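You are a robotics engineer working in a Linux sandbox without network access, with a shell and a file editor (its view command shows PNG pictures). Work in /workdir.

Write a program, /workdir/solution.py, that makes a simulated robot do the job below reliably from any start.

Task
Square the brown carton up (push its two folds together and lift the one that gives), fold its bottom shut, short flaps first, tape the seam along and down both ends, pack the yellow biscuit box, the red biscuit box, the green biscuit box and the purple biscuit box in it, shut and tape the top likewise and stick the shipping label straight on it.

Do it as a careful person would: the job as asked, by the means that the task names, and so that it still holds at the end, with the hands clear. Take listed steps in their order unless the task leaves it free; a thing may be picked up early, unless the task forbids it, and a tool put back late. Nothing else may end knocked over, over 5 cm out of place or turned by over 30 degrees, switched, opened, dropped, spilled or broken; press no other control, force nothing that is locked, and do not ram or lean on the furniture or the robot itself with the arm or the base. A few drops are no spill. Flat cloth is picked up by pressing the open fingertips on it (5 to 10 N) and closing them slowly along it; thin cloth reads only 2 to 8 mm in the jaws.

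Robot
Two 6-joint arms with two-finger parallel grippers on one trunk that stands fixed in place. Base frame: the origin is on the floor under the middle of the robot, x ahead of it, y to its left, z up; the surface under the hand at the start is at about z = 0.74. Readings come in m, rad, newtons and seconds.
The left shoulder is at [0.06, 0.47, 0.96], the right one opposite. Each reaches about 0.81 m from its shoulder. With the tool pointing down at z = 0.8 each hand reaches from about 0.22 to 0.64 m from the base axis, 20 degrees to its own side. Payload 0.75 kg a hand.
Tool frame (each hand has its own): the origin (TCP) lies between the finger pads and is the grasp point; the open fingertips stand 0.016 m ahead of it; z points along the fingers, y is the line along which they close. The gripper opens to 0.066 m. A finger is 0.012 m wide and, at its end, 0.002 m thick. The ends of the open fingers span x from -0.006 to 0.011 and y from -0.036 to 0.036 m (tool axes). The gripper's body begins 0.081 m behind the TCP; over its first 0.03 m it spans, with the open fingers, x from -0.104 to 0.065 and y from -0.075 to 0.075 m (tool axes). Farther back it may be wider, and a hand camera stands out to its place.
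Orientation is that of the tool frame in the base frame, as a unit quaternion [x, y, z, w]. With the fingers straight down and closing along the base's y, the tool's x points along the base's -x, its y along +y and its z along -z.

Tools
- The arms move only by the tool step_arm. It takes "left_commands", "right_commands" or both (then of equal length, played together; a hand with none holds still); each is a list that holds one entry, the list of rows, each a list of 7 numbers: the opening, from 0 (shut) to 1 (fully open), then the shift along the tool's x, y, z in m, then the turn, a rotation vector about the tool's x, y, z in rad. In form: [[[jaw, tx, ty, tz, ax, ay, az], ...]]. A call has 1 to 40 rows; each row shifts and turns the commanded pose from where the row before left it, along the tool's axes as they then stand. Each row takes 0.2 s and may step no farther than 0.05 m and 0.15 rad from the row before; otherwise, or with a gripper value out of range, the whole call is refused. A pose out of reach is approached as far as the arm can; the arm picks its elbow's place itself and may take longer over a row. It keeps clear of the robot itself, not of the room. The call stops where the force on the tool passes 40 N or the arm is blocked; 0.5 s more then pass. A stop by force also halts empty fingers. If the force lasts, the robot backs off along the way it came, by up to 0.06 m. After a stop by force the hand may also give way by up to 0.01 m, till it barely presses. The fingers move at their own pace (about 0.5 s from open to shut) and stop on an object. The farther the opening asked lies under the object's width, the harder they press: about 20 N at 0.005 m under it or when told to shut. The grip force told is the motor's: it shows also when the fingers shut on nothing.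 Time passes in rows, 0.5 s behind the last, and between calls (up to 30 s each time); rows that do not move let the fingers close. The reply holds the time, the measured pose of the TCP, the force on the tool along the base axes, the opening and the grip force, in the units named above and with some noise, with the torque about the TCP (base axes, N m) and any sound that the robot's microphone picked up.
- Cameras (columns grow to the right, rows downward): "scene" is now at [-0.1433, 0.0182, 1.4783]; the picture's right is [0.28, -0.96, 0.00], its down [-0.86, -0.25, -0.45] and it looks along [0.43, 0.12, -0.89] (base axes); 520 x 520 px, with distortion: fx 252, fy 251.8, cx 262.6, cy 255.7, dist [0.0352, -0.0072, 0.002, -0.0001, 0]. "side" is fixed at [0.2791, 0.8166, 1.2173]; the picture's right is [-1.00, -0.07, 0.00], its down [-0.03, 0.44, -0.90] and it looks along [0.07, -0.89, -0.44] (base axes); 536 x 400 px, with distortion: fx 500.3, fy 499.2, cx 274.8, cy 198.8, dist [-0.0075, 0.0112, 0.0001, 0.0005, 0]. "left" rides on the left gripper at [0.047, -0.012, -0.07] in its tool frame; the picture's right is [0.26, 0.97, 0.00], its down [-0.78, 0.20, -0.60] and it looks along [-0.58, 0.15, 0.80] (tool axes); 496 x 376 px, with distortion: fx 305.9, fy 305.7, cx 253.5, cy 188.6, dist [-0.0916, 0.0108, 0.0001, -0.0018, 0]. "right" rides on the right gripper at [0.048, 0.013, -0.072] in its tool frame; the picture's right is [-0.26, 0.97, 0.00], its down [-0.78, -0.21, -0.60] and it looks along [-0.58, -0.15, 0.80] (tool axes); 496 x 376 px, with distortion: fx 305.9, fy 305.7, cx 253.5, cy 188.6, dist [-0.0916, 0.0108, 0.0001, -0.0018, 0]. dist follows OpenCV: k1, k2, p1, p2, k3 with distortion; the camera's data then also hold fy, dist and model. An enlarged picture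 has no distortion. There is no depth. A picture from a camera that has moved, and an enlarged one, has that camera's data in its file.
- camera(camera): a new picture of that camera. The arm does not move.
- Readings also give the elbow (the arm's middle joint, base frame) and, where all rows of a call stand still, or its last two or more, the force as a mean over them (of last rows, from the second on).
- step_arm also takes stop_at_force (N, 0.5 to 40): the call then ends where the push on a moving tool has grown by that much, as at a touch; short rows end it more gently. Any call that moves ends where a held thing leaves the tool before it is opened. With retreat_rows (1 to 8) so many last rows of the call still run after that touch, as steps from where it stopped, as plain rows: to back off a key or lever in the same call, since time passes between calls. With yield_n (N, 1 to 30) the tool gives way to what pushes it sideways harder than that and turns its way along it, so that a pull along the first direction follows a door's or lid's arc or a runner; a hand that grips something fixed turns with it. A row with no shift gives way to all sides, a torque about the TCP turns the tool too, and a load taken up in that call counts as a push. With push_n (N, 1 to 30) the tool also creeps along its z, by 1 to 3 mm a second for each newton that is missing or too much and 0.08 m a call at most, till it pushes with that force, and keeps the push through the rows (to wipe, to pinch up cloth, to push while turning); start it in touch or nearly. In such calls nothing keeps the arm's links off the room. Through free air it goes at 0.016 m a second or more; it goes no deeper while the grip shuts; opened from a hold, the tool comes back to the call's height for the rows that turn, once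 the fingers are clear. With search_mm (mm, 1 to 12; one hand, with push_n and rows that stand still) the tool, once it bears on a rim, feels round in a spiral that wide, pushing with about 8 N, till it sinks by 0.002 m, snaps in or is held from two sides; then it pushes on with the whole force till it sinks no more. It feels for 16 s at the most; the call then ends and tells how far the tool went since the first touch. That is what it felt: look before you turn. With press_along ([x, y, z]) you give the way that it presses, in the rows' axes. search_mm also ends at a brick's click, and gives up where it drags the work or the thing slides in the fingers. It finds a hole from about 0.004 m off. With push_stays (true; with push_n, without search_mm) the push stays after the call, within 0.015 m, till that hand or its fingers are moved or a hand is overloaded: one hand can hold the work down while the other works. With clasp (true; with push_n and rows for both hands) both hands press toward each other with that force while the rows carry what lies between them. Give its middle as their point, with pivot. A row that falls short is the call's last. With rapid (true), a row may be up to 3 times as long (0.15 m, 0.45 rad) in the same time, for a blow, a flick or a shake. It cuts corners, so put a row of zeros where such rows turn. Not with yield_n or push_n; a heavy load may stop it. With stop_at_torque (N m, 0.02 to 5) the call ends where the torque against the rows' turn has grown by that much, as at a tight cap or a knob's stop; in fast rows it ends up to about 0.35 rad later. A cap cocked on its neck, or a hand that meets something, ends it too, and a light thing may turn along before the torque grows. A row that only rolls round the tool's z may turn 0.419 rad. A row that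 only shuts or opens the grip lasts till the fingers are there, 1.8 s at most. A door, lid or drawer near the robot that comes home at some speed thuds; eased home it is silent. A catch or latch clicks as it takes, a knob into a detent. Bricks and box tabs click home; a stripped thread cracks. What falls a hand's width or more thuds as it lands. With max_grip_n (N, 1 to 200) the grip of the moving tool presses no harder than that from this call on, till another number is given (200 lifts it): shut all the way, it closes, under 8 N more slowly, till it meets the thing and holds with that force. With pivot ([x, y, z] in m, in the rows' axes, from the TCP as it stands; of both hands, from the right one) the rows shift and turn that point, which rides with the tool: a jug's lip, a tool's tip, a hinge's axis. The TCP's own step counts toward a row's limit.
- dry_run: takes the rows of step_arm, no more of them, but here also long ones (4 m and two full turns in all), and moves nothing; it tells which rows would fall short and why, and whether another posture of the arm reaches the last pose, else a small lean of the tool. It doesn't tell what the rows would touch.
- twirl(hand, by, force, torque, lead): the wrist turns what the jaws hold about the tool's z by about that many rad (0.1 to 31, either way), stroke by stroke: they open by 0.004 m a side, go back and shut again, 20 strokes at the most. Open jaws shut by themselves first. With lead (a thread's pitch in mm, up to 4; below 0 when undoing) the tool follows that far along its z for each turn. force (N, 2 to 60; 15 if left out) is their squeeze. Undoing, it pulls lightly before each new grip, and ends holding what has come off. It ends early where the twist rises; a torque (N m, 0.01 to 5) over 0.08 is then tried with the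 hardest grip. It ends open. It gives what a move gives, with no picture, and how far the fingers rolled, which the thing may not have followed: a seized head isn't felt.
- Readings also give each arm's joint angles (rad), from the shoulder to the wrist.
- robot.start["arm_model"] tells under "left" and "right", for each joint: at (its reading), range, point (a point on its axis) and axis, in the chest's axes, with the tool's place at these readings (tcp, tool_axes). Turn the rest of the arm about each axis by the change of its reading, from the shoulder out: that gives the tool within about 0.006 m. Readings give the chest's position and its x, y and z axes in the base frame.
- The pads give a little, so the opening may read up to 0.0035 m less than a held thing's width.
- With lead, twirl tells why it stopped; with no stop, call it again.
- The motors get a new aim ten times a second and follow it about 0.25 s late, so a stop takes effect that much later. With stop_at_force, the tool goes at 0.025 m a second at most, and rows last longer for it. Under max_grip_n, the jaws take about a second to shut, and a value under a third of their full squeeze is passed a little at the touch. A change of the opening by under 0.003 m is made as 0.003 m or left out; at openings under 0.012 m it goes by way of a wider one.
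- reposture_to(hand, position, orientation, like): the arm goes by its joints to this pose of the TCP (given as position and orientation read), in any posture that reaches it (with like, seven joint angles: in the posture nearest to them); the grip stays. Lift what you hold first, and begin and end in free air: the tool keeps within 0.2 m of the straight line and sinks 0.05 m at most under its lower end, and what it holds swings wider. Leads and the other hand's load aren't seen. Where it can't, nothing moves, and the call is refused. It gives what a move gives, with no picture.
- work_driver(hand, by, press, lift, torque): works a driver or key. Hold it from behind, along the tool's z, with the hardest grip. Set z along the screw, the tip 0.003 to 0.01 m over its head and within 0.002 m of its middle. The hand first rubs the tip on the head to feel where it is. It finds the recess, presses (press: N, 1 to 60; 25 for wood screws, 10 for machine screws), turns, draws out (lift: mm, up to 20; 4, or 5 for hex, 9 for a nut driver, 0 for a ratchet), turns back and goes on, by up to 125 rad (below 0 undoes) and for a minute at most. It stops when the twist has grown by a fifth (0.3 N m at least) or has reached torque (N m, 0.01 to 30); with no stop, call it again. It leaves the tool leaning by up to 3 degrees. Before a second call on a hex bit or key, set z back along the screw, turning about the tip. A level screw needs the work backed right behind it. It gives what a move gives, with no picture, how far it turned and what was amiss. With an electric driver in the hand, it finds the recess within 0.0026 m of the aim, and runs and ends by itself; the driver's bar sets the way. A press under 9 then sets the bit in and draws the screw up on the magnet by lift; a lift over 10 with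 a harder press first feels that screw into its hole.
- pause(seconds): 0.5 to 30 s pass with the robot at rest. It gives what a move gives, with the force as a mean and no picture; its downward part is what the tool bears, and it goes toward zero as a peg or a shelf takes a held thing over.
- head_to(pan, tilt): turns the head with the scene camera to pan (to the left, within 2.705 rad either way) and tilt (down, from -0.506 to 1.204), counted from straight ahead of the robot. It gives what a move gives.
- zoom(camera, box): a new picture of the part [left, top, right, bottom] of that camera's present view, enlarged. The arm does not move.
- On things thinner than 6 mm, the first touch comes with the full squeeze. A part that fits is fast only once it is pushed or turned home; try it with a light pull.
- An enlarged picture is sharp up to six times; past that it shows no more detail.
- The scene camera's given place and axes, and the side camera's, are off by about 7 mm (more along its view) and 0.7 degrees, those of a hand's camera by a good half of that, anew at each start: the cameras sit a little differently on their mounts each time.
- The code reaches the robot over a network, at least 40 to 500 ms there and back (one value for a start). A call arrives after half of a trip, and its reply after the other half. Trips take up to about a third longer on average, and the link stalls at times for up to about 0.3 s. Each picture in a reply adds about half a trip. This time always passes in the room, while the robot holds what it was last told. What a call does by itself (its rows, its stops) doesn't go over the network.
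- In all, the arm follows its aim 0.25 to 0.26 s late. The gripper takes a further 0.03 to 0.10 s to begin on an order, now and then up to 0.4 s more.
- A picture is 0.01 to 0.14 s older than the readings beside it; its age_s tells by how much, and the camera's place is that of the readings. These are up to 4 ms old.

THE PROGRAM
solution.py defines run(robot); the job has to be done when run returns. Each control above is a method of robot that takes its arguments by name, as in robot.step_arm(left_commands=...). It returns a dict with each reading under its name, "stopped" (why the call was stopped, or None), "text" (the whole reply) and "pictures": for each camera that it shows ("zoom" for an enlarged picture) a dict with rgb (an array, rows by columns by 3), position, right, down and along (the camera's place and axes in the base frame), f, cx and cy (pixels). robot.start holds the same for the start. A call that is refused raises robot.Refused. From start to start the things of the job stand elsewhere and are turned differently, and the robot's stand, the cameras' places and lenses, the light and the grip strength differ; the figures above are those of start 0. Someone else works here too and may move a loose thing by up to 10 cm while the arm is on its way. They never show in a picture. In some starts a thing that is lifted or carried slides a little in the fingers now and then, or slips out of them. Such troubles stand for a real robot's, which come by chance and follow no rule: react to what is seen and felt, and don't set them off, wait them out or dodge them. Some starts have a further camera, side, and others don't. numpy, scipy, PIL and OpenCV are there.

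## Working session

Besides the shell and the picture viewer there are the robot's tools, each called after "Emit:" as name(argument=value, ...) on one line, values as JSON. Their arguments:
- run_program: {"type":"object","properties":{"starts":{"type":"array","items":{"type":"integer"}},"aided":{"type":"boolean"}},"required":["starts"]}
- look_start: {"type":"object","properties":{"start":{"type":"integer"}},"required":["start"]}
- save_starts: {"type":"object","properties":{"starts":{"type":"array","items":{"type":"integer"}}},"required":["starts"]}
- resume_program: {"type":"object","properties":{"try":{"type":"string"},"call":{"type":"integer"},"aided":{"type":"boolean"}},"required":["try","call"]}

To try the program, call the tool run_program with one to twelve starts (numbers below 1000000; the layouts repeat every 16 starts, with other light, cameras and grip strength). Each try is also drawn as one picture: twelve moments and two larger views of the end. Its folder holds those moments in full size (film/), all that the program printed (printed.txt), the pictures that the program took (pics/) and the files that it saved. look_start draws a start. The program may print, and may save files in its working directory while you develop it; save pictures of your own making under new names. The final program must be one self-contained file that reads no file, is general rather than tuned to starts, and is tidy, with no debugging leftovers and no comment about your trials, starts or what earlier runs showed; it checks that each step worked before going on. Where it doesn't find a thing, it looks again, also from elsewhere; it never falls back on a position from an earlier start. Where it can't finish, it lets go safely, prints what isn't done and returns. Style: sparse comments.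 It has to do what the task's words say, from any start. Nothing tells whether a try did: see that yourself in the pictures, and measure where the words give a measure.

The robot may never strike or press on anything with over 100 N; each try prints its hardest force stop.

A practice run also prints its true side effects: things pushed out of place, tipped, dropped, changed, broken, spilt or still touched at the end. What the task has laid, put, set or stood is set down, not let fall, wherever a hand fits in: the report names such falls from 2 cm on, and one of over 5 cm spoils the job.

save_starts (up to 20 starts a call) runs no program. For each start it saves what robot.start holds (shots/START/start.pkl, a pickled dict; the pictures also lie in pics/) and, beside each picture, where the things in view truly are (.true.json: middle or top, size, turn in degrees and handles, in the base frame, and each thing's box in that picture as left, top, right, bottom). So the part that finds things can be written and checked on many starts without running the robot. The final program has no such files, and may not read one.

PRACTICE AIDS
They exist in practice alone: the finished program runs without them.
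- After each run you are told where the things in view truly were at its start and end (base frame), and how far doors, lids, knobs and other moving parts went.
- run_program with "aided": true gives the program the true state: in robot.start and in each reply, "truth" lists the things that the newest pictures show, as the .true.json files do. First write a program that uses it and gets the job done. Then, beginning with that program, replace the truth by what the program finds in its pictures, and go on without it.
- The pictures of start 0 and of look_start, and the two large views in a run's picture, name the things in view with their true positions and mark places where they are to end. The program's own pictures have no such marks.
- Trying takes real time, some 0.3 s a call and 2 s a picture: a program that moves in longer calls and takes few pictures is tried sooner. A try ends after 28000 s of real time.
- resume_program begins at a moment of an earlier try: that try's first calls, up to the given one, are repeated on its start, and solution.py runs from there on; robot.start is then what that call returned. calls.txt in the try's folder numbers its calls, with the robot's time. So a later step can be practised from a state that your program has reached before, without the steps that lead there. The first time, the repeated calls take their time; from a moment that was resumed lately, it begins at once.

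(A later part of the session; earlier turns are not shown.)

View /workdir/tmp/scenes.png

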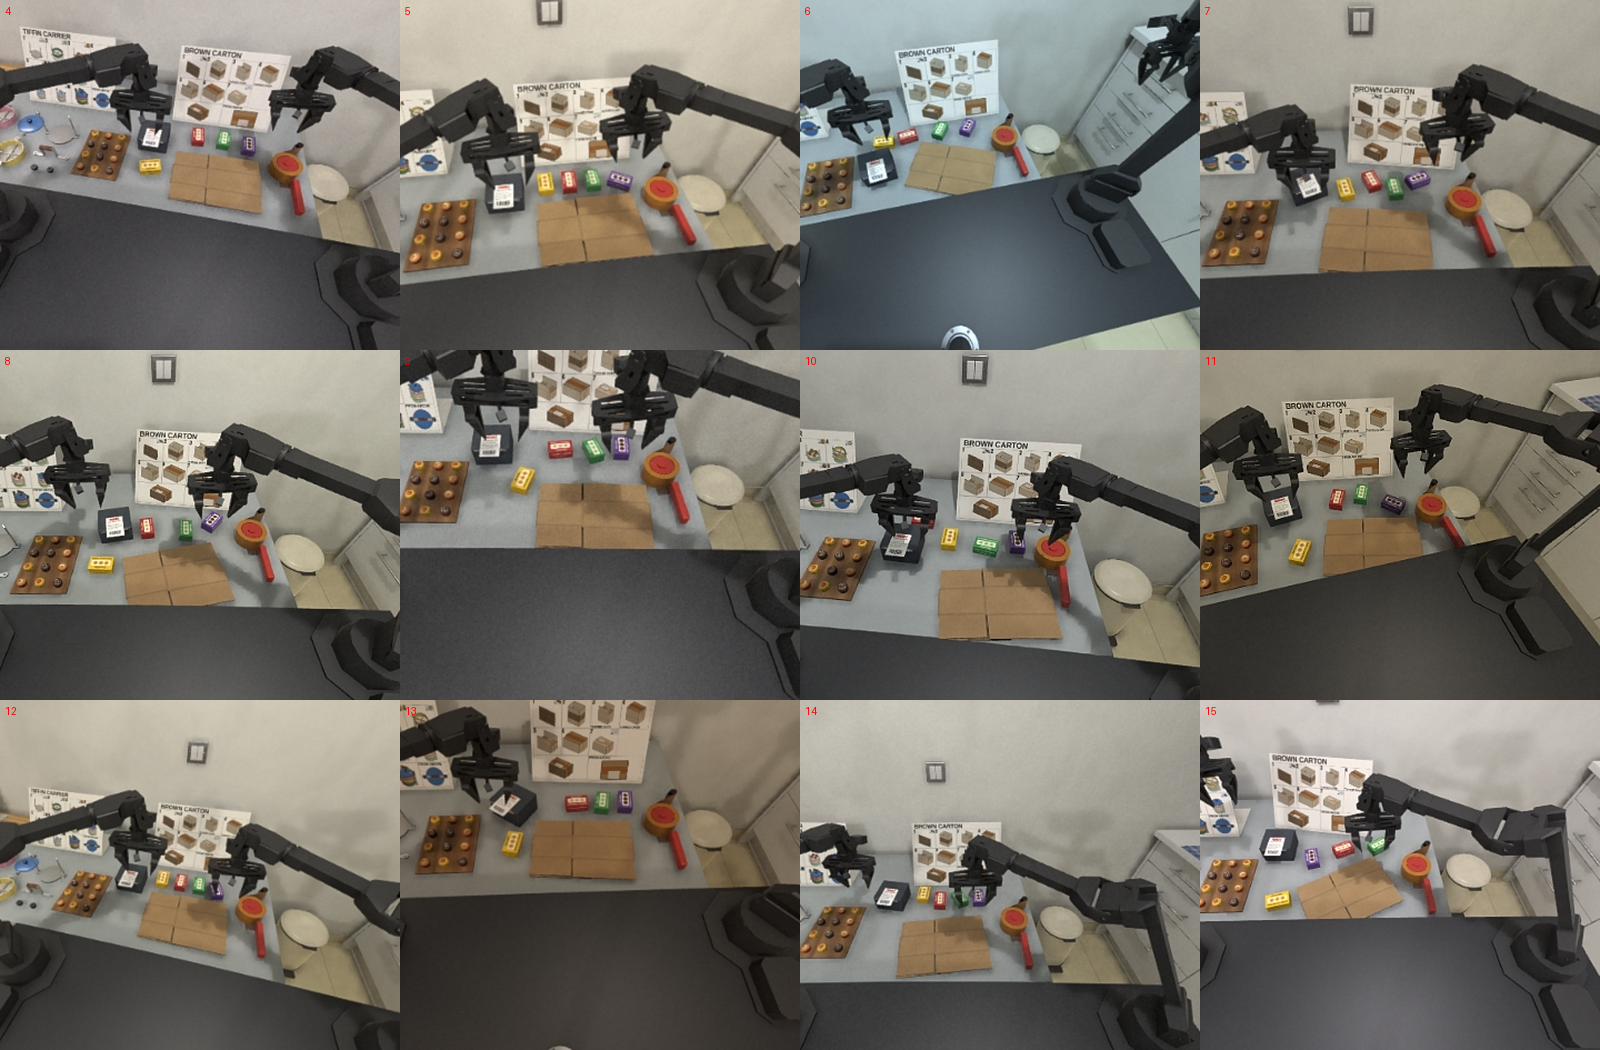

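```bash
cd /workdir && cat > solution.py <<'E'
import numpy as np
from scipy.spatial.transform import Rotation as Rot

def pose(r, h):
    return np.array(r[h + "_position"]), Rot.from_quat(r[h + "_orientation"])

def rows_to(p0, R0, p1, R1, jaw, step=0.04, turn=0.12):
    rv = (R0.inv() * R1).as_rotvec()
    n = int(max(1, np.ceil(np.linalg.norm(p1 - p0) / step), np.ceil(np.linalg.norm(rv) / turn)))
    rows = []
    R = R0
    for i in range(n):
        d = R.inv().apply((p1 - p0) / n)
        rows.append([jaw, *d, *(rv / n)])
        R = R * Rot.from_rotvec(rv / n)
    return [[float(x) for x in r] for r in rows]

def down(yaw=0, tilt=0):
    return Rot.from_euler("z", yaw, degrees=True) * Rot.from_euler("y", 180 - tilt, degrees=True)

def run(robot):
    r = robot.start
    print(dir(robot))
    def go(h, p, R, jaw=1.0):
        nonlocal r
        p0, R0 = pose(r, h)
        r = robot.step_arm(**{h + "_commands": [rows_to(p0, R0, np.array(p), R, jaw)]})
        print(h, p, r["text"], list(r["pictures"]))
    go("left", [0.33, 0.42, 1.05], down())
    go("right", [0.33, -0.6, 1.05], down())
    r = robot.head_to(pan=-0.05, tilt=0.75)
    print(r["text"], list(r["pictures"]))
    p = robot.camera(camera="scene")["pictures"]["scene"]
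    def box(P, w):
        d = np.array(P) - p["position"]
        u = p["cx"] + p["f"] * d @ p["right"] / (d @ p["along"])
        v = p["cy"] + p["f"] * d @ p["down"] / (d @ p["along"])
        return [int(u - w), int(v - w), int(u + w), int(v + w)]
    z = robot.zoom(camera="scene", box=box([0.7, -0.08, 0.87], 55))
    print(z["text"], {k: v for k, v in z["pictures"]["zoom"].items() if k != "rgb"}, z["pictures"]["zoom"]["rgb"].shape)
    robot.zoom(camera="scene", box=box([0.38, -0.33, 0.77], 45))
    robot.zoom(camera="scene", box=box([0.33, -0.08, 0.75], 55))
    robot.zoom(camera="scene", box=box([0.47, 0.2, 0.8], 30))
    go("right", [0.45, -0.2, 1.0], down(15, 15))
    robot.camera(camera="right")
    go("right", [0.43, -0.33, 0.92], down(0, -25))
    robot.camera(camera="right")
    go("right", [0.5, -0.33, 0.87], down(0, -25))
    robot.camera(camera="right")
    go("right", [0.45, -0.38, 0.87], down(70, 10))
    robot.camera(camera="right")
    robot.zoom(camera="side", box=[0,0,536,400])
    print(robot.dry_run(right_commands=[[[1, 0, 0, -0.5, 0, 0, 0]]]))
E
```

```text
(no output)
```

Emit:
run_program(starts=[3], aided=true)

```text
start 3: the program ran to its end; ended at 17 s after 18 calls; force stops 0; side effects: none; picture: runs/002_start3/film.png
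truly, at the start (base frame, m): brown carton middle [0.33, 0.002, 0.742], turned -90.0 degrees; yellow biscuit box middle [0.529, 0.051, 0.756], turned -179.0 degrees; brown carton inside top [0.29, 0.002, 0.811], turned -90.0 degrees; red biscuit box middle [0.515, -0.021, 0.756], turned -1.0 degrees; green biscuit box middle [0.515, -0.105, 0.756], turned 1.0 degrees; purple biscuit box middle [0.541, -0.204, 0.756], turned 139.0 degrees; shipping label middle [0.433, 0.2, 0.815], turned -90.0 degrees; brown carton back wall middle [0.33, -0.132, 0.75], turned to 178.0 degrees (shut 90.0, open 0.0); brown carton right wall middle [0.33, -0.165, 0.744], turned to 2.0 degrees (shut 90.0, open 0.0); brown carton back bottom flap middle [0.25, -0.132, 0.75], turned to 0.0 degrees (shut 90.0, open 0.0); brown carton back top flap middle [0.41, -0.132, 0.75], turned to 0.0 degrees (shut 90.0, open 0.0); brown carton right bottom flap middle [0.254, -0.165, 0.744], turned to -0.0 degrees (shut 90.0, open 0.0); brown carton right top flap middle [0.406, -0.165, 0.744], turned to -0.0 degrees (shut 90.0, open 0.0); brown carton left bottom flap middle [0.254, 0.035, 0.748], turned to 0.0 degrees (shut 90.0, open 0.0); brown carton front bottom flap middle [0.25, 0.002, 0.742], turned to 0.0 degrees (shut 90.0, open 0.0); red tape gun middle [0.383, -0.327, 0.769], turned 0.0 degrees
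truly, at the end (base frame, m): brown carton middle [0.33, 0.002, 0.742], turned -90.0 degrees; yellow biscuit box middle [0.529, 0.051, 0.756], turned -179.0 degrees; brown carton inside top [0.29, 0.002, 0.811], turned -90.0 degrees; red biscuit box middle [0.515, -0.021, 0.756], turned -1.0 degrees; green biscuit box middle [0.515, -0.105, 0.756], turned 1.0 degrees; purple biscuit box middle [0.541, -0.204, 0.756], turned 139.0 degrees; shipping label middle [0.433, 0.2, 0.815], turned -90.0 degrees; red tape gun middle [0.383, -0.327, 0.769], turned 0.0 degrees; brown carton right top flap middle [0.406, -0.165, 0.744], turned to -0.0 degrees (shut 90.0, open 0.0); brown carton right wall middle [0.33, -0.165, 0.744], turned to 2.0 degrees (shut 90.0, open 0.0); brown carton back top flap middle [0.41, -0.132, 0.75], turned to 0.0 degrees (shut 90.0, open 0.0); chocolate tart middle [0.341, 0.395, 0.759], turned -43.0 degrees; baked pineapple tart middle [0.341, 0.453, 0.759], turned 51.0 degrees; baked pineapple tart middle [0.283, 0.395, 0.759], turned 4.0 degrees; cashew cookie middle [0.283, 0.453, 0.759], turned -90.0 degrees; brown carton back wall middle [0.33, -0.132, 0.75], turned to 178.0 degrees (shut 90.0, open 0.0)
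truly, parts that move: brown carton back wall turns from 90 (shut) to 0 (open) degrees: 178 at the start, 178 to 178 on the way, 178 at the end; brown carton right wall turns from 90 (shut) to 0 (open) degrees: 2 at the start, 2 to 2 on the way, 2 at the end; brown carton back bottom flap turns from 90 (shut) to 0 (open) degrees: 0 at the start, 0 to 0 on the way, 0 at the end; brown carton back top flap turns from 90 (shut) to 0 (open) degrees: 0 at the start, 0 to 0 on the way, 0 at the end; brown carton right bottom flap turns from 90 (shut) to 0 (open) degrees: -0 at the start, -0 to -0 on the way, -0 at the end; brown carton right top flap turns from 90 (shut) to 0 (open) degrees: -0 at the start, -0 to -0 on the way, -0 at the end; brown carton left bottom flap turns from 90 (shut) to 0 (open) degrees: 0 at the start, 0 to 0 on the way, 0 at the end; brown carton front bottom flap turns from 90 (shut) to 0 (open) degrees: 0 at the start, 0 to 0 on the way, 0 at the end
04], 'yaw': -90.0, 'tilt': 0, 'foot_top_z': [0.74, 0.743]}, {'name': 'yellow biscuit box', 'centre': [0.529, 0.051, 0.756], 'size': [0.08, 0.05, 0.033], 'yaw': -179.0, 'tilt': 0, 'foot_top_z': [0.74, 0.773]}, {'name': 'brown carton inside', 'top': [0.29, 0.002, 0.811], 'size': [0.188, 0.123], 'yaw': -90.0}, {'name': 'red biscuit box', 'centre': [0.515, -0.021, 0.756], 'size': [0.08, 0.05, 0.033], 'yaw': -1.0, 'tilt': 0, 'foot_top_z': [0.74, 0.773]}, {'name': 'green biscuit box', 'centre': [0.515, -0.105, 0.756], 'size': [0.08, 0.05, 0.033], 'yaw': 1.0, 'tilt': 0, 'foot_top_z': [0.74, 0.773]}, {'name': 'purple biscuit box', 'centre': [0.541, -0.204, 0.756], 'size': [0.08, 0.05, 0.033], 'yaw': 139.0, 'tilt': 0, 'foot_top_z': [0.74, 0.773]}, {'name': 'shipping label', 'centre': [0.433, 0.2, 0.815], 'size':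 [0.06, 0.09, 0.0], 'yaw': -90.0, 'tilt': 0, 'foot_top_z': [0.814, 0.816]}, {'name': 'red tape gun', 'centre': [0.383, -0.327, 0.769], 'size': [0.307, 0.125, 0.058], 'yaw': 0.0, 'tilt': 0, 'foot_top_z': [0.74, 0.798], 'handles': [[0.29, -0.344, 0.769]]}, {'name': 'brown carton right top flap', 'centre': [0.406, -0.165, 0.744], 'handles': [[0.432, -0.165, 0.744]], 'moves': 'turns', 'axis': [0.0, -1.0, 0.03], 'pivot': [0.372, -0.165, 0.744], 'now': -0.0, 'shut_open': [90.0, 0.0]}, {'name': 'brown carton right wall', 'centre': [0.33, -0.165, 0.744], 'moves': 'turns', 'axis': [-1.0, 0.0, 0.0], 'pivot': [0.33, -0.098, 0.743], 'now': 2.0, 'shut_open': [90.0, 0.0]}, {'name': 'brown carton back top flap', 'centre': [0.41, -0.132, 0.75], 'handles': [[0.436, -0.132, 0.75]], 'moves': 'turns', 'axis': [0.0, 1.0, 0.0], 'pivot': [0.376, -0.132, 0.75], 'now': 0.0, 'shut_open': [90.0, 0.0]}, {'name': 'chocolate tart', 'centre': [0.341, 0.395, 0.759], 'size': [0.029, 0.029, 0.021], 'yaw': -43.0, 'tilt': 0, 'foot_top_z': [0.748, 0.769]}, {'name': 'baked pineapple tart', 'centre': [0.341, 0.453, 0.759], 'size': [0.029, 0.029, 0.021], 'yaw': 51.0, 'tilt': 0, 'foot_top_z': [0.748, 0.769]}, {'name': 'baked pineapple tart', 'centre': [0.283, 0.395, 0.759], 'size': [0.029, 0.029, 0.021], 'yaw': 4.0, 'tilt': 0, 'foot_top_z': [0.748, 0.769]}, {'name': 'cashew cookie', 'centre': [0.283, 0.453, 0.759], 'size': [0.029, 0.029, 0.021], 'yaw': -90.0, 'tilt': 0, 'foot_top_z': [0.748, 0.769]}, {'name': 'brown carton back wall', 'centre': [0.33, -0.132, 0.75], 'moves': 'turns', 'axis': [-1.0, 0.0, 0.0], 'pivot': [0.33, -0.232, 0.748], 'now': 178.0, 'shut_open': [90.0, 0.0]}], 'pictures': {}}
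```

```bash
cd /workdir && ls runs/002_start3 runs/002_start3/pics runs/002_start3/film; cat runs/002_start3/calls.txt | cut -c1-200; cut -c1-400 runs/002_start3/printed.txt | head -90; tail -1 runs/002_start3/printed.txt | cut -c1-900
```

```text
runs/002_start3:
calls.txt
film
film.png
pics
printed.txt
solution.py

runs/002_start3/film:
00_0s.png
01_0s.png
02_5s.png
03_5s.png
04_5s.png
05_7s.png
06_7s.png
07_12s.png
08_12s.png
09_12s.png
10_17s.png
11_17s.png

runs/002_start3/pics:
000_left.json
000_left.png
000_right.json
000_right.png
000_scene.json
000_scene.png
000_side.json
000_side.png
005_scene.json
005_scene.png
006_zoom.json
006_zoom.png
007_zoom.json
007_zoom.png
008_zoom.json
008_zoom.png
009_zoom.json
009_zoom.png
011_right.json
011_right.png
014_right.json
014_right.png
016_right.json
016_right.png
018_right.json
018_right.png
019_zoom.json
019_zoom.png
1 2.4 s step_arm
2 5.4 s step_arm
3 6.5 s head_to
4 6.6 s camera
5 6.8 s zoom
6 6.9 s zoom
7 7.1 s zoom
8 7.2 s zoom
9 10.1 s step_arm
10 10.2 s camera
11 12.2 s step_arm
12 12.3 s camera
13 13.6 s step_arm
14 13.7 s camera
15 16.8 s step_arm
16 16.9 s camera
17 17.0 s zoom
18 17.2 s dry_run
['Refused', '__class__', '__delattr__', '__dict__', '__dir__', '__doc__', '__eq__', '__firstlineno__', '__format__', '__ge__', '__getattr__', '__getattribute__', '__getstate__', '__gt__', '__hash__', '__init__', '__init_subclass__', '__le__', '__lt__', '__module__', '__ne__', '__new__', '__reduce__', '__reduce_ex__', '__repr__', '__setattr__', '__sizeof__', '__static_attributes__', '__str__', '__s
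left [0.33, 0.42, 1.05] time_s: 2.4
left_position: [0.3295, 0.4184, 1.048]
left_orientation: [-0.001, 1.0, -0.006, -0.003]
left_ft_force: [6.6, -1.3, 2.7]
left_torque: [0.09, 0.09, 0.1]
left_opening: 0.0659
left_grip_force: 0.1
left_joint angles: [0.18, -0.276, 0.0, 1.902, 0.014, 1.518, 0.18]
left_elbow: [0.0359, 0.4741, 1.2649]
right_position: [0.3239, -0.1401, 1.0297]
right_orientation: [-0.002, 1.0, -0.009, -0.008]
right_ft_force: [-3.5, -4.2, -0.9]
right_torque: [0.06, -0.11, 0.0]
right_opening: 0.0659
right_grip_force: 0.0
right_joint angles: [0.895, 0.236, 0.0, 1.363, 0.002, 1.567, 0.892]
right_elbow: [0.1399, -0.37, 1.2381]
left joints allow a turn about the tool's z of: [3.142, -2.793]
chest position: [-0.0001, 0.0, 0.9601]
chest axes: [[1.0, 0.0, 0.0], [0.0, 1.0, 0.0], [0.0, 0.0, 1.0]]
head pan, tilt: [-0.162, 0.855] []
right [0.33, -0.6, 1.05] time_s: 5.4
left_position: [0.3289, 0.4181, 1.0479]
left_orientation: [0.0, 1.0, -0.008, -0.003]
left_ft_force: [4.8, -2.5, 1.7]
left_torque: [0.09, 0.1, 0.06]
left_opening: 0.0659
left_grip_force: 0.1
left_joint angles: [0.178, -0.278, 0.0, 1.906, 0.017, 1.518, 0.176]
left_elbow: [0.0359, 0.4741, 1.2649]
right_position: [0.3261, -0.5941, 1.0438]
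right_orientation: [0.002, 1.0, 0.012, -0.002]
right_ft_force: [-6.1, 3.3, -4.5]
right_torque: [-0.09, 0.03, -0.07]
right_opening: 0.0659
right_grip_force: 0.0
right_joint angles: [-0.45, -0.206, 0.0, 1.85, 0.019, 1.51, -0.447]
right_elbow: [0.0571, -0.469, 1.2659]
right joints allow a turn about the tool's z of: [3.491, -2.443]
chest position: [-0.0001, 0.0, 0.9601]
chest axes: [[1.0, 0.0, 0.0], [0.0, 1.0, 0.0], [0.0, 0.0, 1.0]]
head pan, tilt: [-0.162, 0.855] []
time_s: 6.5
left_position: [0.3288, 0.4182, 1.0478]
left_orientation: [0.0, 1.0, -0.008, -0.003]
left_ft_force: [5.2, -1.8, 1.9]
left_torque: [0.06, 0.04, 0.07]
left_opening: 0.0659
left_grip_force: 0.0
left_joint angles: [0.178, -0.278, 0.0, 1.906, 0.017, 1.518, 0.176]
left_elbow: [0.035, 0.4739, 1.265]
right_position: [0.3267, -0.5942, 1.0438]
right_orientation: [0.002, 1.0, 0.012, -0.001]
right_ft_force: [-4.6, 3.5, -4.0]
right_torque: [-0.09, 0.04, -0.04]
right_opening: 0.0659
right_grip_force: 0.0
right_joint angles: [-0.45, -0.204, 0.0, 1.85, 0.021, 1.51, -0.449]
right_elbow: [0.058, -0.4689, 1.266]
chest position: [-0.0001, 0.0, 0.9601]
chest axes: [[1.0, 0.0, 0.0], [0.0, 1.0, 0.0], [0.0, 0.0, 1.0]]
head pan, tilt: [-0.051, 0.752] []
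4.74 times; it has an f, cx and cy of its own {'position': array([-0.1183, -0.0045,  1.5062]), 'right': array([-0.0511, -0.9987,  0.    ]), 'down': array([-0.6818,  0.0349, -0.7307]), 'along': array([ 0.7298, -0.0373, -0.6827]), 'f': 922.9, 'cx': 234.5, 'cy': 348.3, 'age_s': 0.042} (520, 520, 3)
right [0.45, -0.2, 1.0] time_s: 10.1
left_position: [0.3285, 0.4183, 1.0477]
left_orientation: [0.001, 1.0, -0.008, -0.003]
left_ft_force: [2.1, -1.8, 1.2]
left_torque: [0.05, 0.01, 0.08]
left_opening: 0.0659
left_grip_force: 0.1
left_joint angles: [0.178, -0.278, 0.0, 1.908, 0.017, 1.518, 0.175]
left_elbow: [0.035, 0.4739, 1.265]
right_position: [0.4485, -0.2105, 0.9967]
right_orientation: [-0.132, 0.983, 0.01, 0.127]
right_ft_force: [-6.7, -5.0, -2.5]
right_torque: [-0.07, 0.16, 0.05]
right_opening: 0.0659
right_grip_force: 0.1
right_joint angles: [0.634, 0.225, 0.0, 1.511, -0.112, 1.175, 0.396]
right_elbow: [0.1609, -0.3962, 1.2391]
right joints allow a turn about the tool's z of: [2.618, -3.316]
chest position: [-0.0001, 0.0, 0.9601]
chest axes: [[1.0, 0.0, 0.0], [0.0, 1.0, 0.0], [0.0, 0.0, 1.0]]
head pan, tilt: [-0.051, 0.752] []
right [0.43, -0.33, 0.92] time_s: 12.2
left_position: [0.3285, 0.4184, 1.0477]
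left_orientation: [0.001, 1.0, -0.008, -0.003]
left_ft_force: [2.4, -1.9, 0.3]
left_torque: [0.05, -0.01, 0.11]
{'stopped': None, 'text': 'right hand would fall short: row 1 (row 1: joint 5 at its end (1 is at the shoulder); short by 0.131 m and 0.0 rad; no clear posture reaches the last pose from here)', 'right hand would fall short': 'row 1 (row 1: joint 5 at its end (1 is at the shoulder); short by 0.131 m and 0.0 rad; no clear posture reaches the last pose from here)', 'truth': [{'name': 'brown carton', 'centre': [0.33, 0.002, 0.742], 'size': [0.2, 0.091, 0.004], 'yaw': -90.0, 'tilt': 0, 'foot_top_z': [0.74, 0.743]}, {'name': 'yellow biscuit box', 'centre': [0.529, 0.051, 0.756], 'size': [0.08, 0.05, 0.033], 'yaw': -179.0, 'tilt': 0, 'foot_top_z': [0.74, 0.773]}, {'name': 'brown carton inside', 'top': [0.29, 0.002, 0.811], 'size': [0.188, 0.123], 'yaw': -90.0}, {'name': 'red biscuit box', 'centre': [0.515, -0.021, 0.756], 'size': [0.08, 0.05, 0.033], 'yaw': -1.0, 'tilt': 0, 'foot_top_z': [0.74
```

```bash
cd /workdir && cat > mont.py <<'E'
import sys
from PIL import Image, ImageDraw
def mont(files, out, cols=3, w=None):
    ims=[Image.open(f).convert('RGB') if isinstance(f,str) else f for f in files]
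    if w: ims=[im.resize((w,int(im.height*w/im.width)),Image.LANCZOS) for im in ims]
    cw=max(i.width for i in ims); ch=max(i.height for i in ims)
    rows=(len(ims)+cols-1)//cols
    W=Image.new('RGB',(cw*min(cols,len(ims)),ch*rows))
    for k,im in enumerate(ims):
        if isinstance(files[k],str): ImageDraw.Draw(im).text((3,3),files[k].split('/')[-1],fill=(255,255,0))
        W.paste(im,((k%cols)*cw,(k//cols)*ch))
    W.save(out)
if __name__=='__main__':
    mont(sys.argv[3:], 'tmp/m.png', int(sys.argv[1]), int(sys.argv[2]) or None)
E
P=runs/002_start3/pics; python3 mont.py 2 780 $P/006_zoom.png $P/007_zoom.png $P/008_zoom.png $P/009_zoom.png; cp tmp/m.png tmp/a.png;  python3 mont.py 2 780 $P/011_right.png $P/014_right.png $P/016_right.png $P/018_right.png
```

```text
(no output)
```

View /workdir/tmp/a.png

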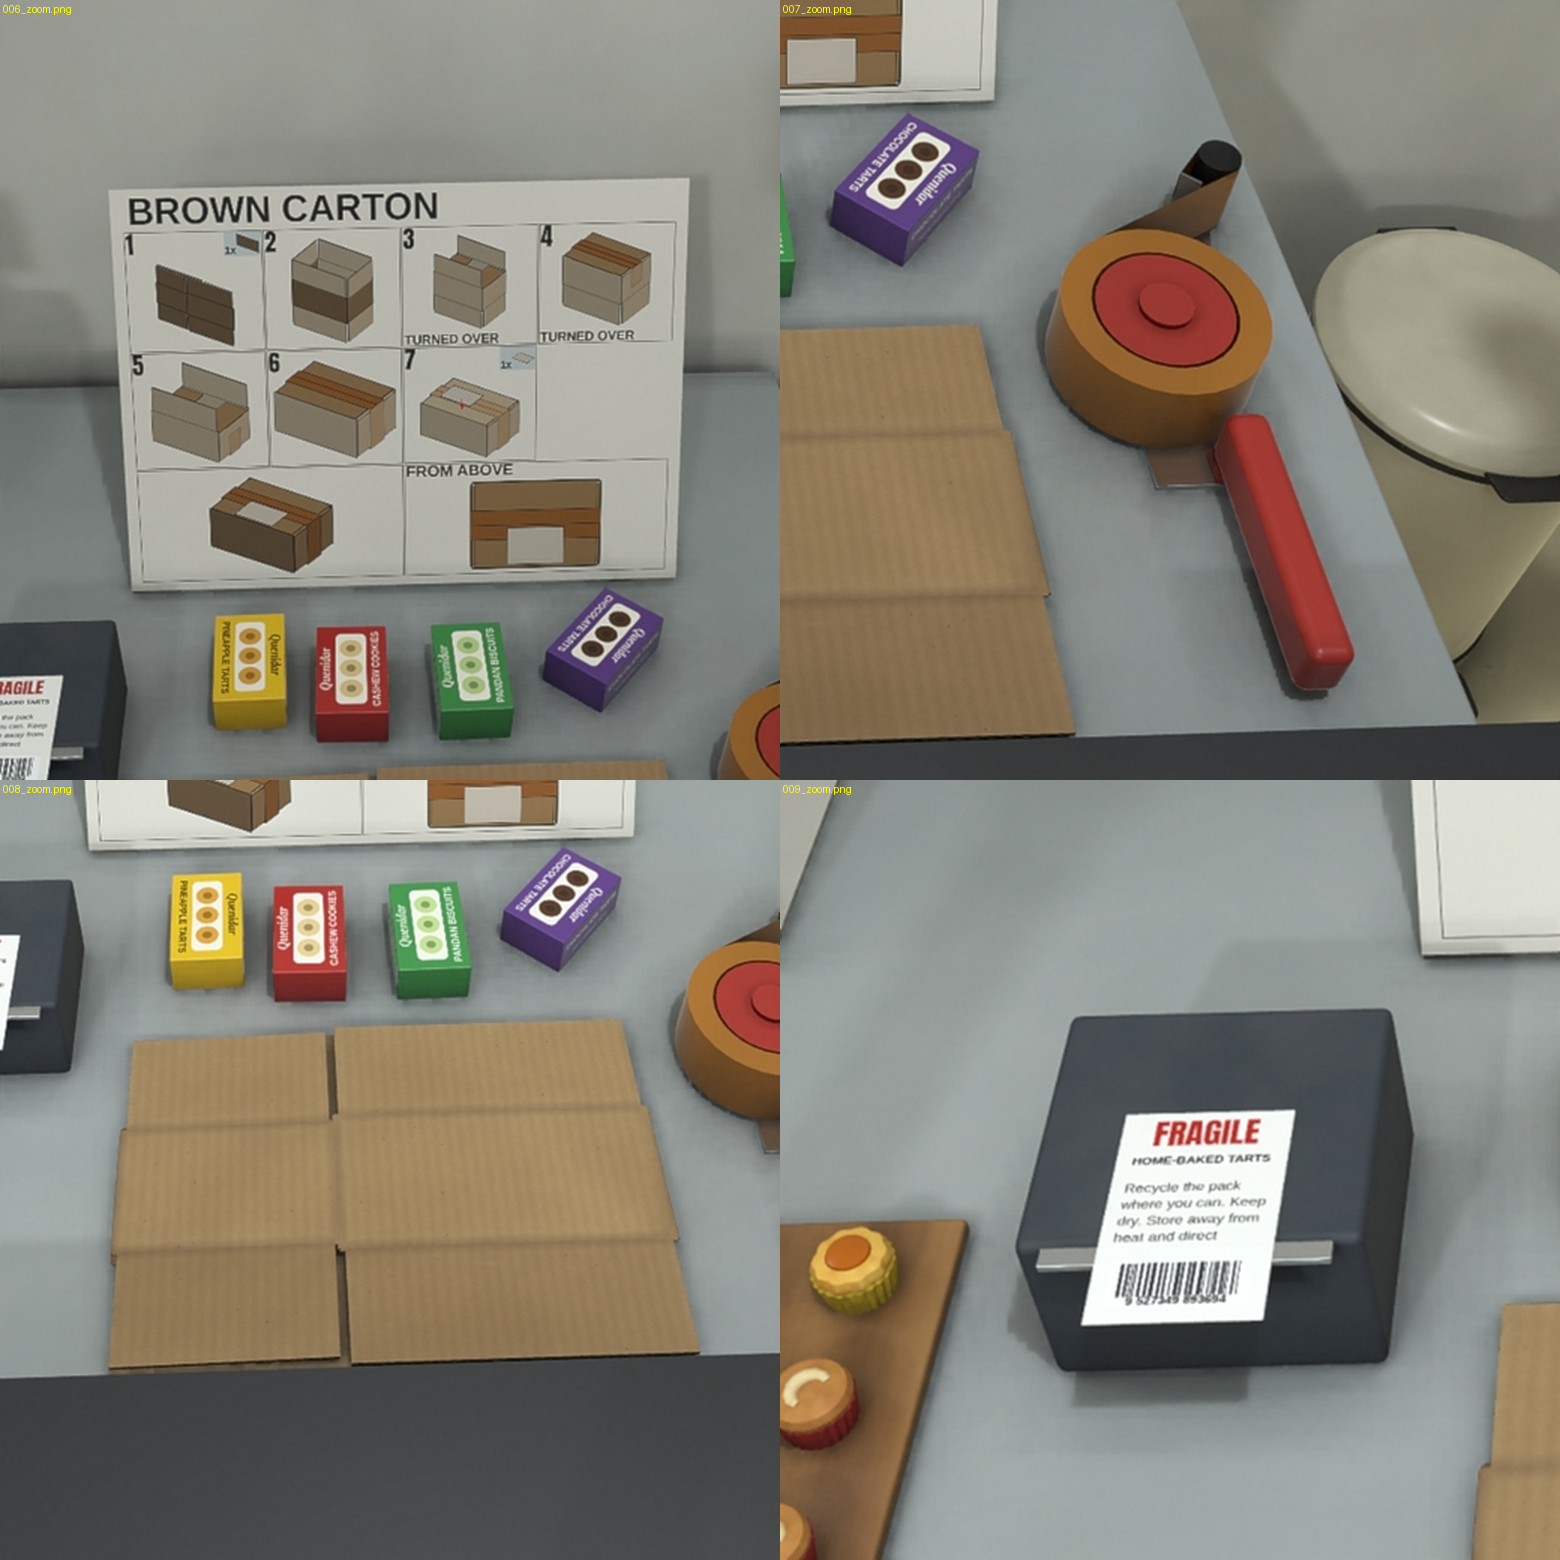

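View /workdir/tmp/m.png

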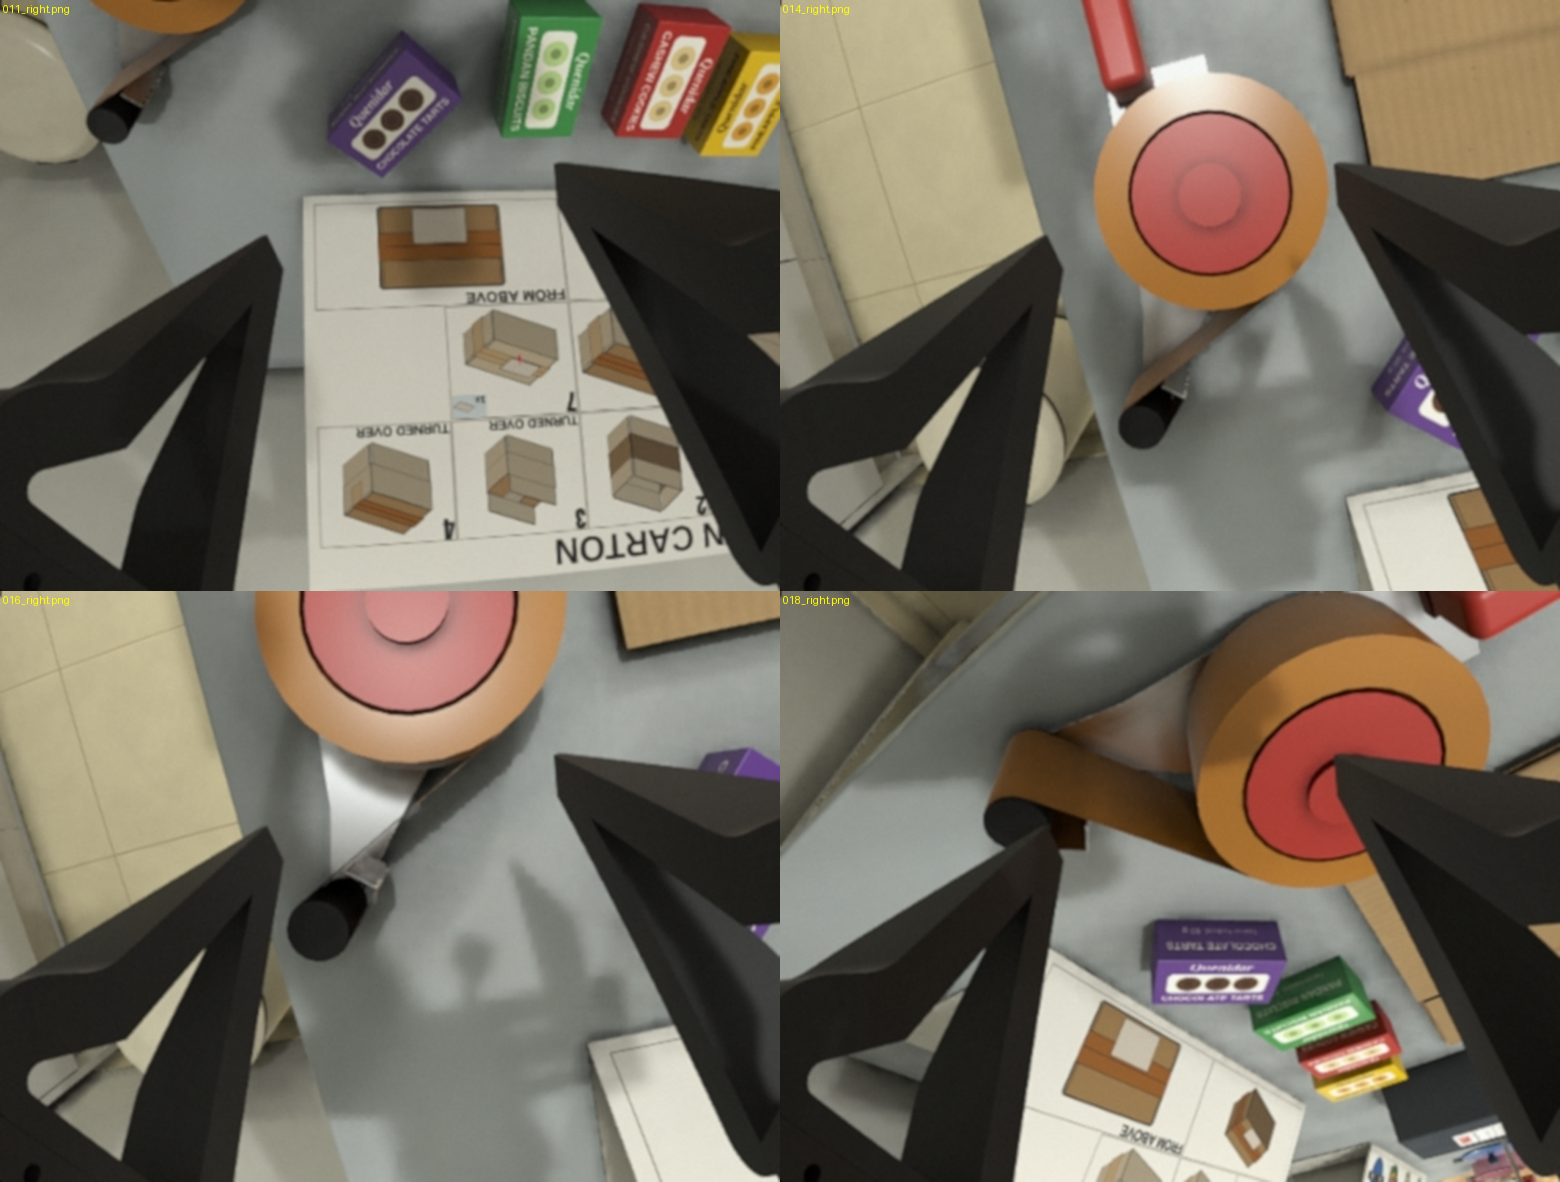

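View /workdir/runs/002_start3/film.png

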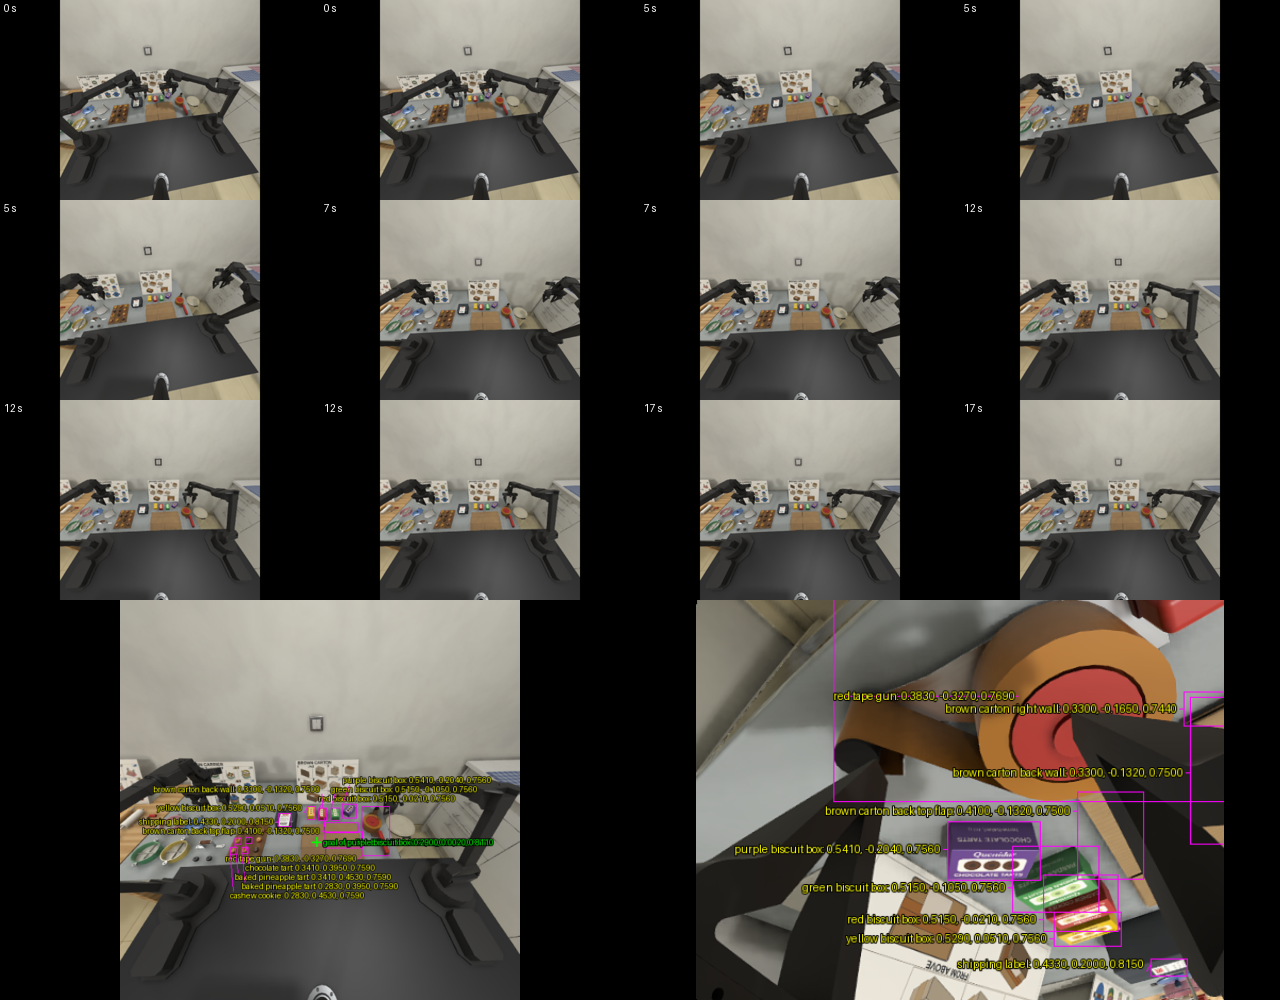

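```bash
cd /workdir; python3 -c "
from PIL import Image
import glob
for f in sorted(glob.glob('runs/002_start3/film/*'))[:2]: print(f, Image.open(f).size)
"; which gcc g++ cc; python3 -c "import matplotlib" ; python3 --version; ls -la runs/002_start3 runs/002_start3/pics | head -30
```

```text
runs/002_start3/film/00_0s.png (640, 400)
runs/002_start3/film/01_0s.png (640, 400)
Python 3.13.15
runs/002_start3:
total 820
drwxr-xr-x 4 agent agent   4096 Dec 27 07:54 .
drwxr-xr-x 3 agent agent   4096 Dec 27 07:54 ..
-rw-r--r-- 1 agent agent    293 Jan  1  1970 calls.txt
drwxr-xr-x 2 agent agent   4096 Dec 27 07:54 film
-rw-r--r-- 1 agent agent 801298 Jan  1  1970 film.png
drwxr-xr-x 2 agent agent   4096 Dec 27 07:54 pics
-rw-r--r-- 1 agent agent   9533 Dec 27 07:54 printed.txt
-rw-r--r-- 1 agent agent   2293 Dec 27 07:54 solution.py

runs/002_start3/pics:
total 3712
drwxr-xr-x 2 agent agent   4096 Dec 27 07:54 .
drwxr-xr-x 4 agent agent   4096 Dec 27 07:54 ..
-rw-r--r-- 1 agent agent    277 Jan  1  1970 000_left.json
-rw-r--r-- 1 agent agent 237614 Jan  1  1970 000_left.png
-rw-r--r-- 1 agent agent    279 Jan  1  1970 000_right.json
-rw-r--r-- 1 agent agent 224220 Jan  1  1970 000_right.png
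-rw-r--r-- 1 agent agent    276 Jan  1  1970 000_scene.json
-rw-r--r-- 1 agent agent 299381 Jan  1  1970 000_scene.png
-rw-r--r-- 1 agent agent    276 Jan  1  1970 000_side.json
-rw-r--r-- 1 agent agent 296709 Jan  1  1970 000_side.png
-rw-r--r-- 1 agent agent    279 Jan  1  1970 005_scene.json
-rw-r--r-- 1 agent agent 294845 Jan  1  1970 005_scene.png
-rw-r--r-- 1 agent agent    201 Jan  1  1970 006_zoom.json
-rw-r--r-- 1 agent agent 307609 Jan  1  1970 006_zoom.png
-rw-r--r-- 1 agent agent    201 Jan  1  1970 007_zoom.json
-rw-r--r-- 1 agent agent 292435 Jan  1  1970 007_zoom.png
-rw-r--r-- 1 agent agent    198 Jan  1  1970 008_zoom.jsonwhich: no gcc in (/usr/local/sbin:/usr/local/bin:/usr/sbin:/usr/bin:/sbin:/bin)
which: no g++ in (/usr/local/sbin:/usr/local/bin:/usr/sbin:/usr/bin:/sbin:/bin)
which: no cc in (/usr/local/sbin:/usr/local/bin:/usr/sbin:/usr/bin:/sbin:/bin)
Traceback (most recent call last):
  File "<string>", line 1, in <module>
    import matplotlib
ModuleNotFoundError: No module named 'matplotlib'
```

```bash
cd /workdir && mkdir -p src
python3 - <<'E'
import pickle, json, numpy as np
for s in (0,3,6):
    d=pickle.load(open(f'/workdir/shots/{s}/start.pkl','rb'))
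    print([l for l in d['text'].split('\n') if 'allow' in l])
    for h in ('left','right'):
        m=d['arm_model'][h]
        P=np.array(m['point']); print(h, np.round([np.linalg.norm(P[3]-P[1]),np.linalg.norm(P[5]-P[3]),np.linalg.norm(P[5]-np.array(m['tcp']))],4), m['at'])
    for c in ('left','right'):
        p=d['pictures'][c]
        from scipy.spatial.transform import Rotation as R
        Rr=R.from_quat(d[c+'_orientation'])
        print(c, np.round(Rr.inv().apply(p['position']-d[c+'_position']),4), np.round(Rr.inv().apply(p['along']),3), np.round(Rr.inv().apply(p['right']),3))
E
```

```text
[]
left [0.3059 0.3    0.1997] [0.68714, 0.05637, 0.0, 1.64899, 0.00052, 1.45613, 0.68539]
right [0.3058 0.3    0.1997] [1.07355, 0.40352, 0.0, 1.01962, 0.00157, 1.74009, 1.06465]
left [ 0.0478 -0.0132 -0.0707] [-0.579  0.152  0.801] [0.254 0.967 0.   ]
right [ 0.0478  0.0125 -0.0722] [-0.577 -0.154  0.802] [-0.257  0.966  0.   ]
[]
left [0.3059 0.3001 0.1996] [1.05261, 0.26773, 0.0, 1.19293, 0.0, 1.70309, 1.0479]
right [0.3058 0.3001 0.1997] [0.89553, 0.23475, 0.0, 1.36467, 0.0014, 1.56329, 0.89117]
left [ 0.0474 -0.0139 -0.0735] [-0.576  0.154  0.803] [ 0.256  0.967 -0.001]
right [ 0.0443  0.0129 -0.0674] [-0.577 -0.151  0.803] [-0.257  0.967 -0.002]
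[]
left [0.3059 0.3    0.1997] [0.89239, 0.23265, 0.0, 1.45351, 0.0, 1.47655, 0.88907]
right [0.3059 0.3    0.1997] [-0.71419, 0.03159, 0.0, 1.54601, -0.00017, 1.59383, -0.71]
left [ 0.0481 -0.0119 -0.0731] [-0.576  0.154  0.803] [ 0.257  0.966 -0.001]
right [ 0.0487  0.0129 -0.0718] [-0.577 -0.151  0.803] [-0.253  0.967 -0.   ]
```

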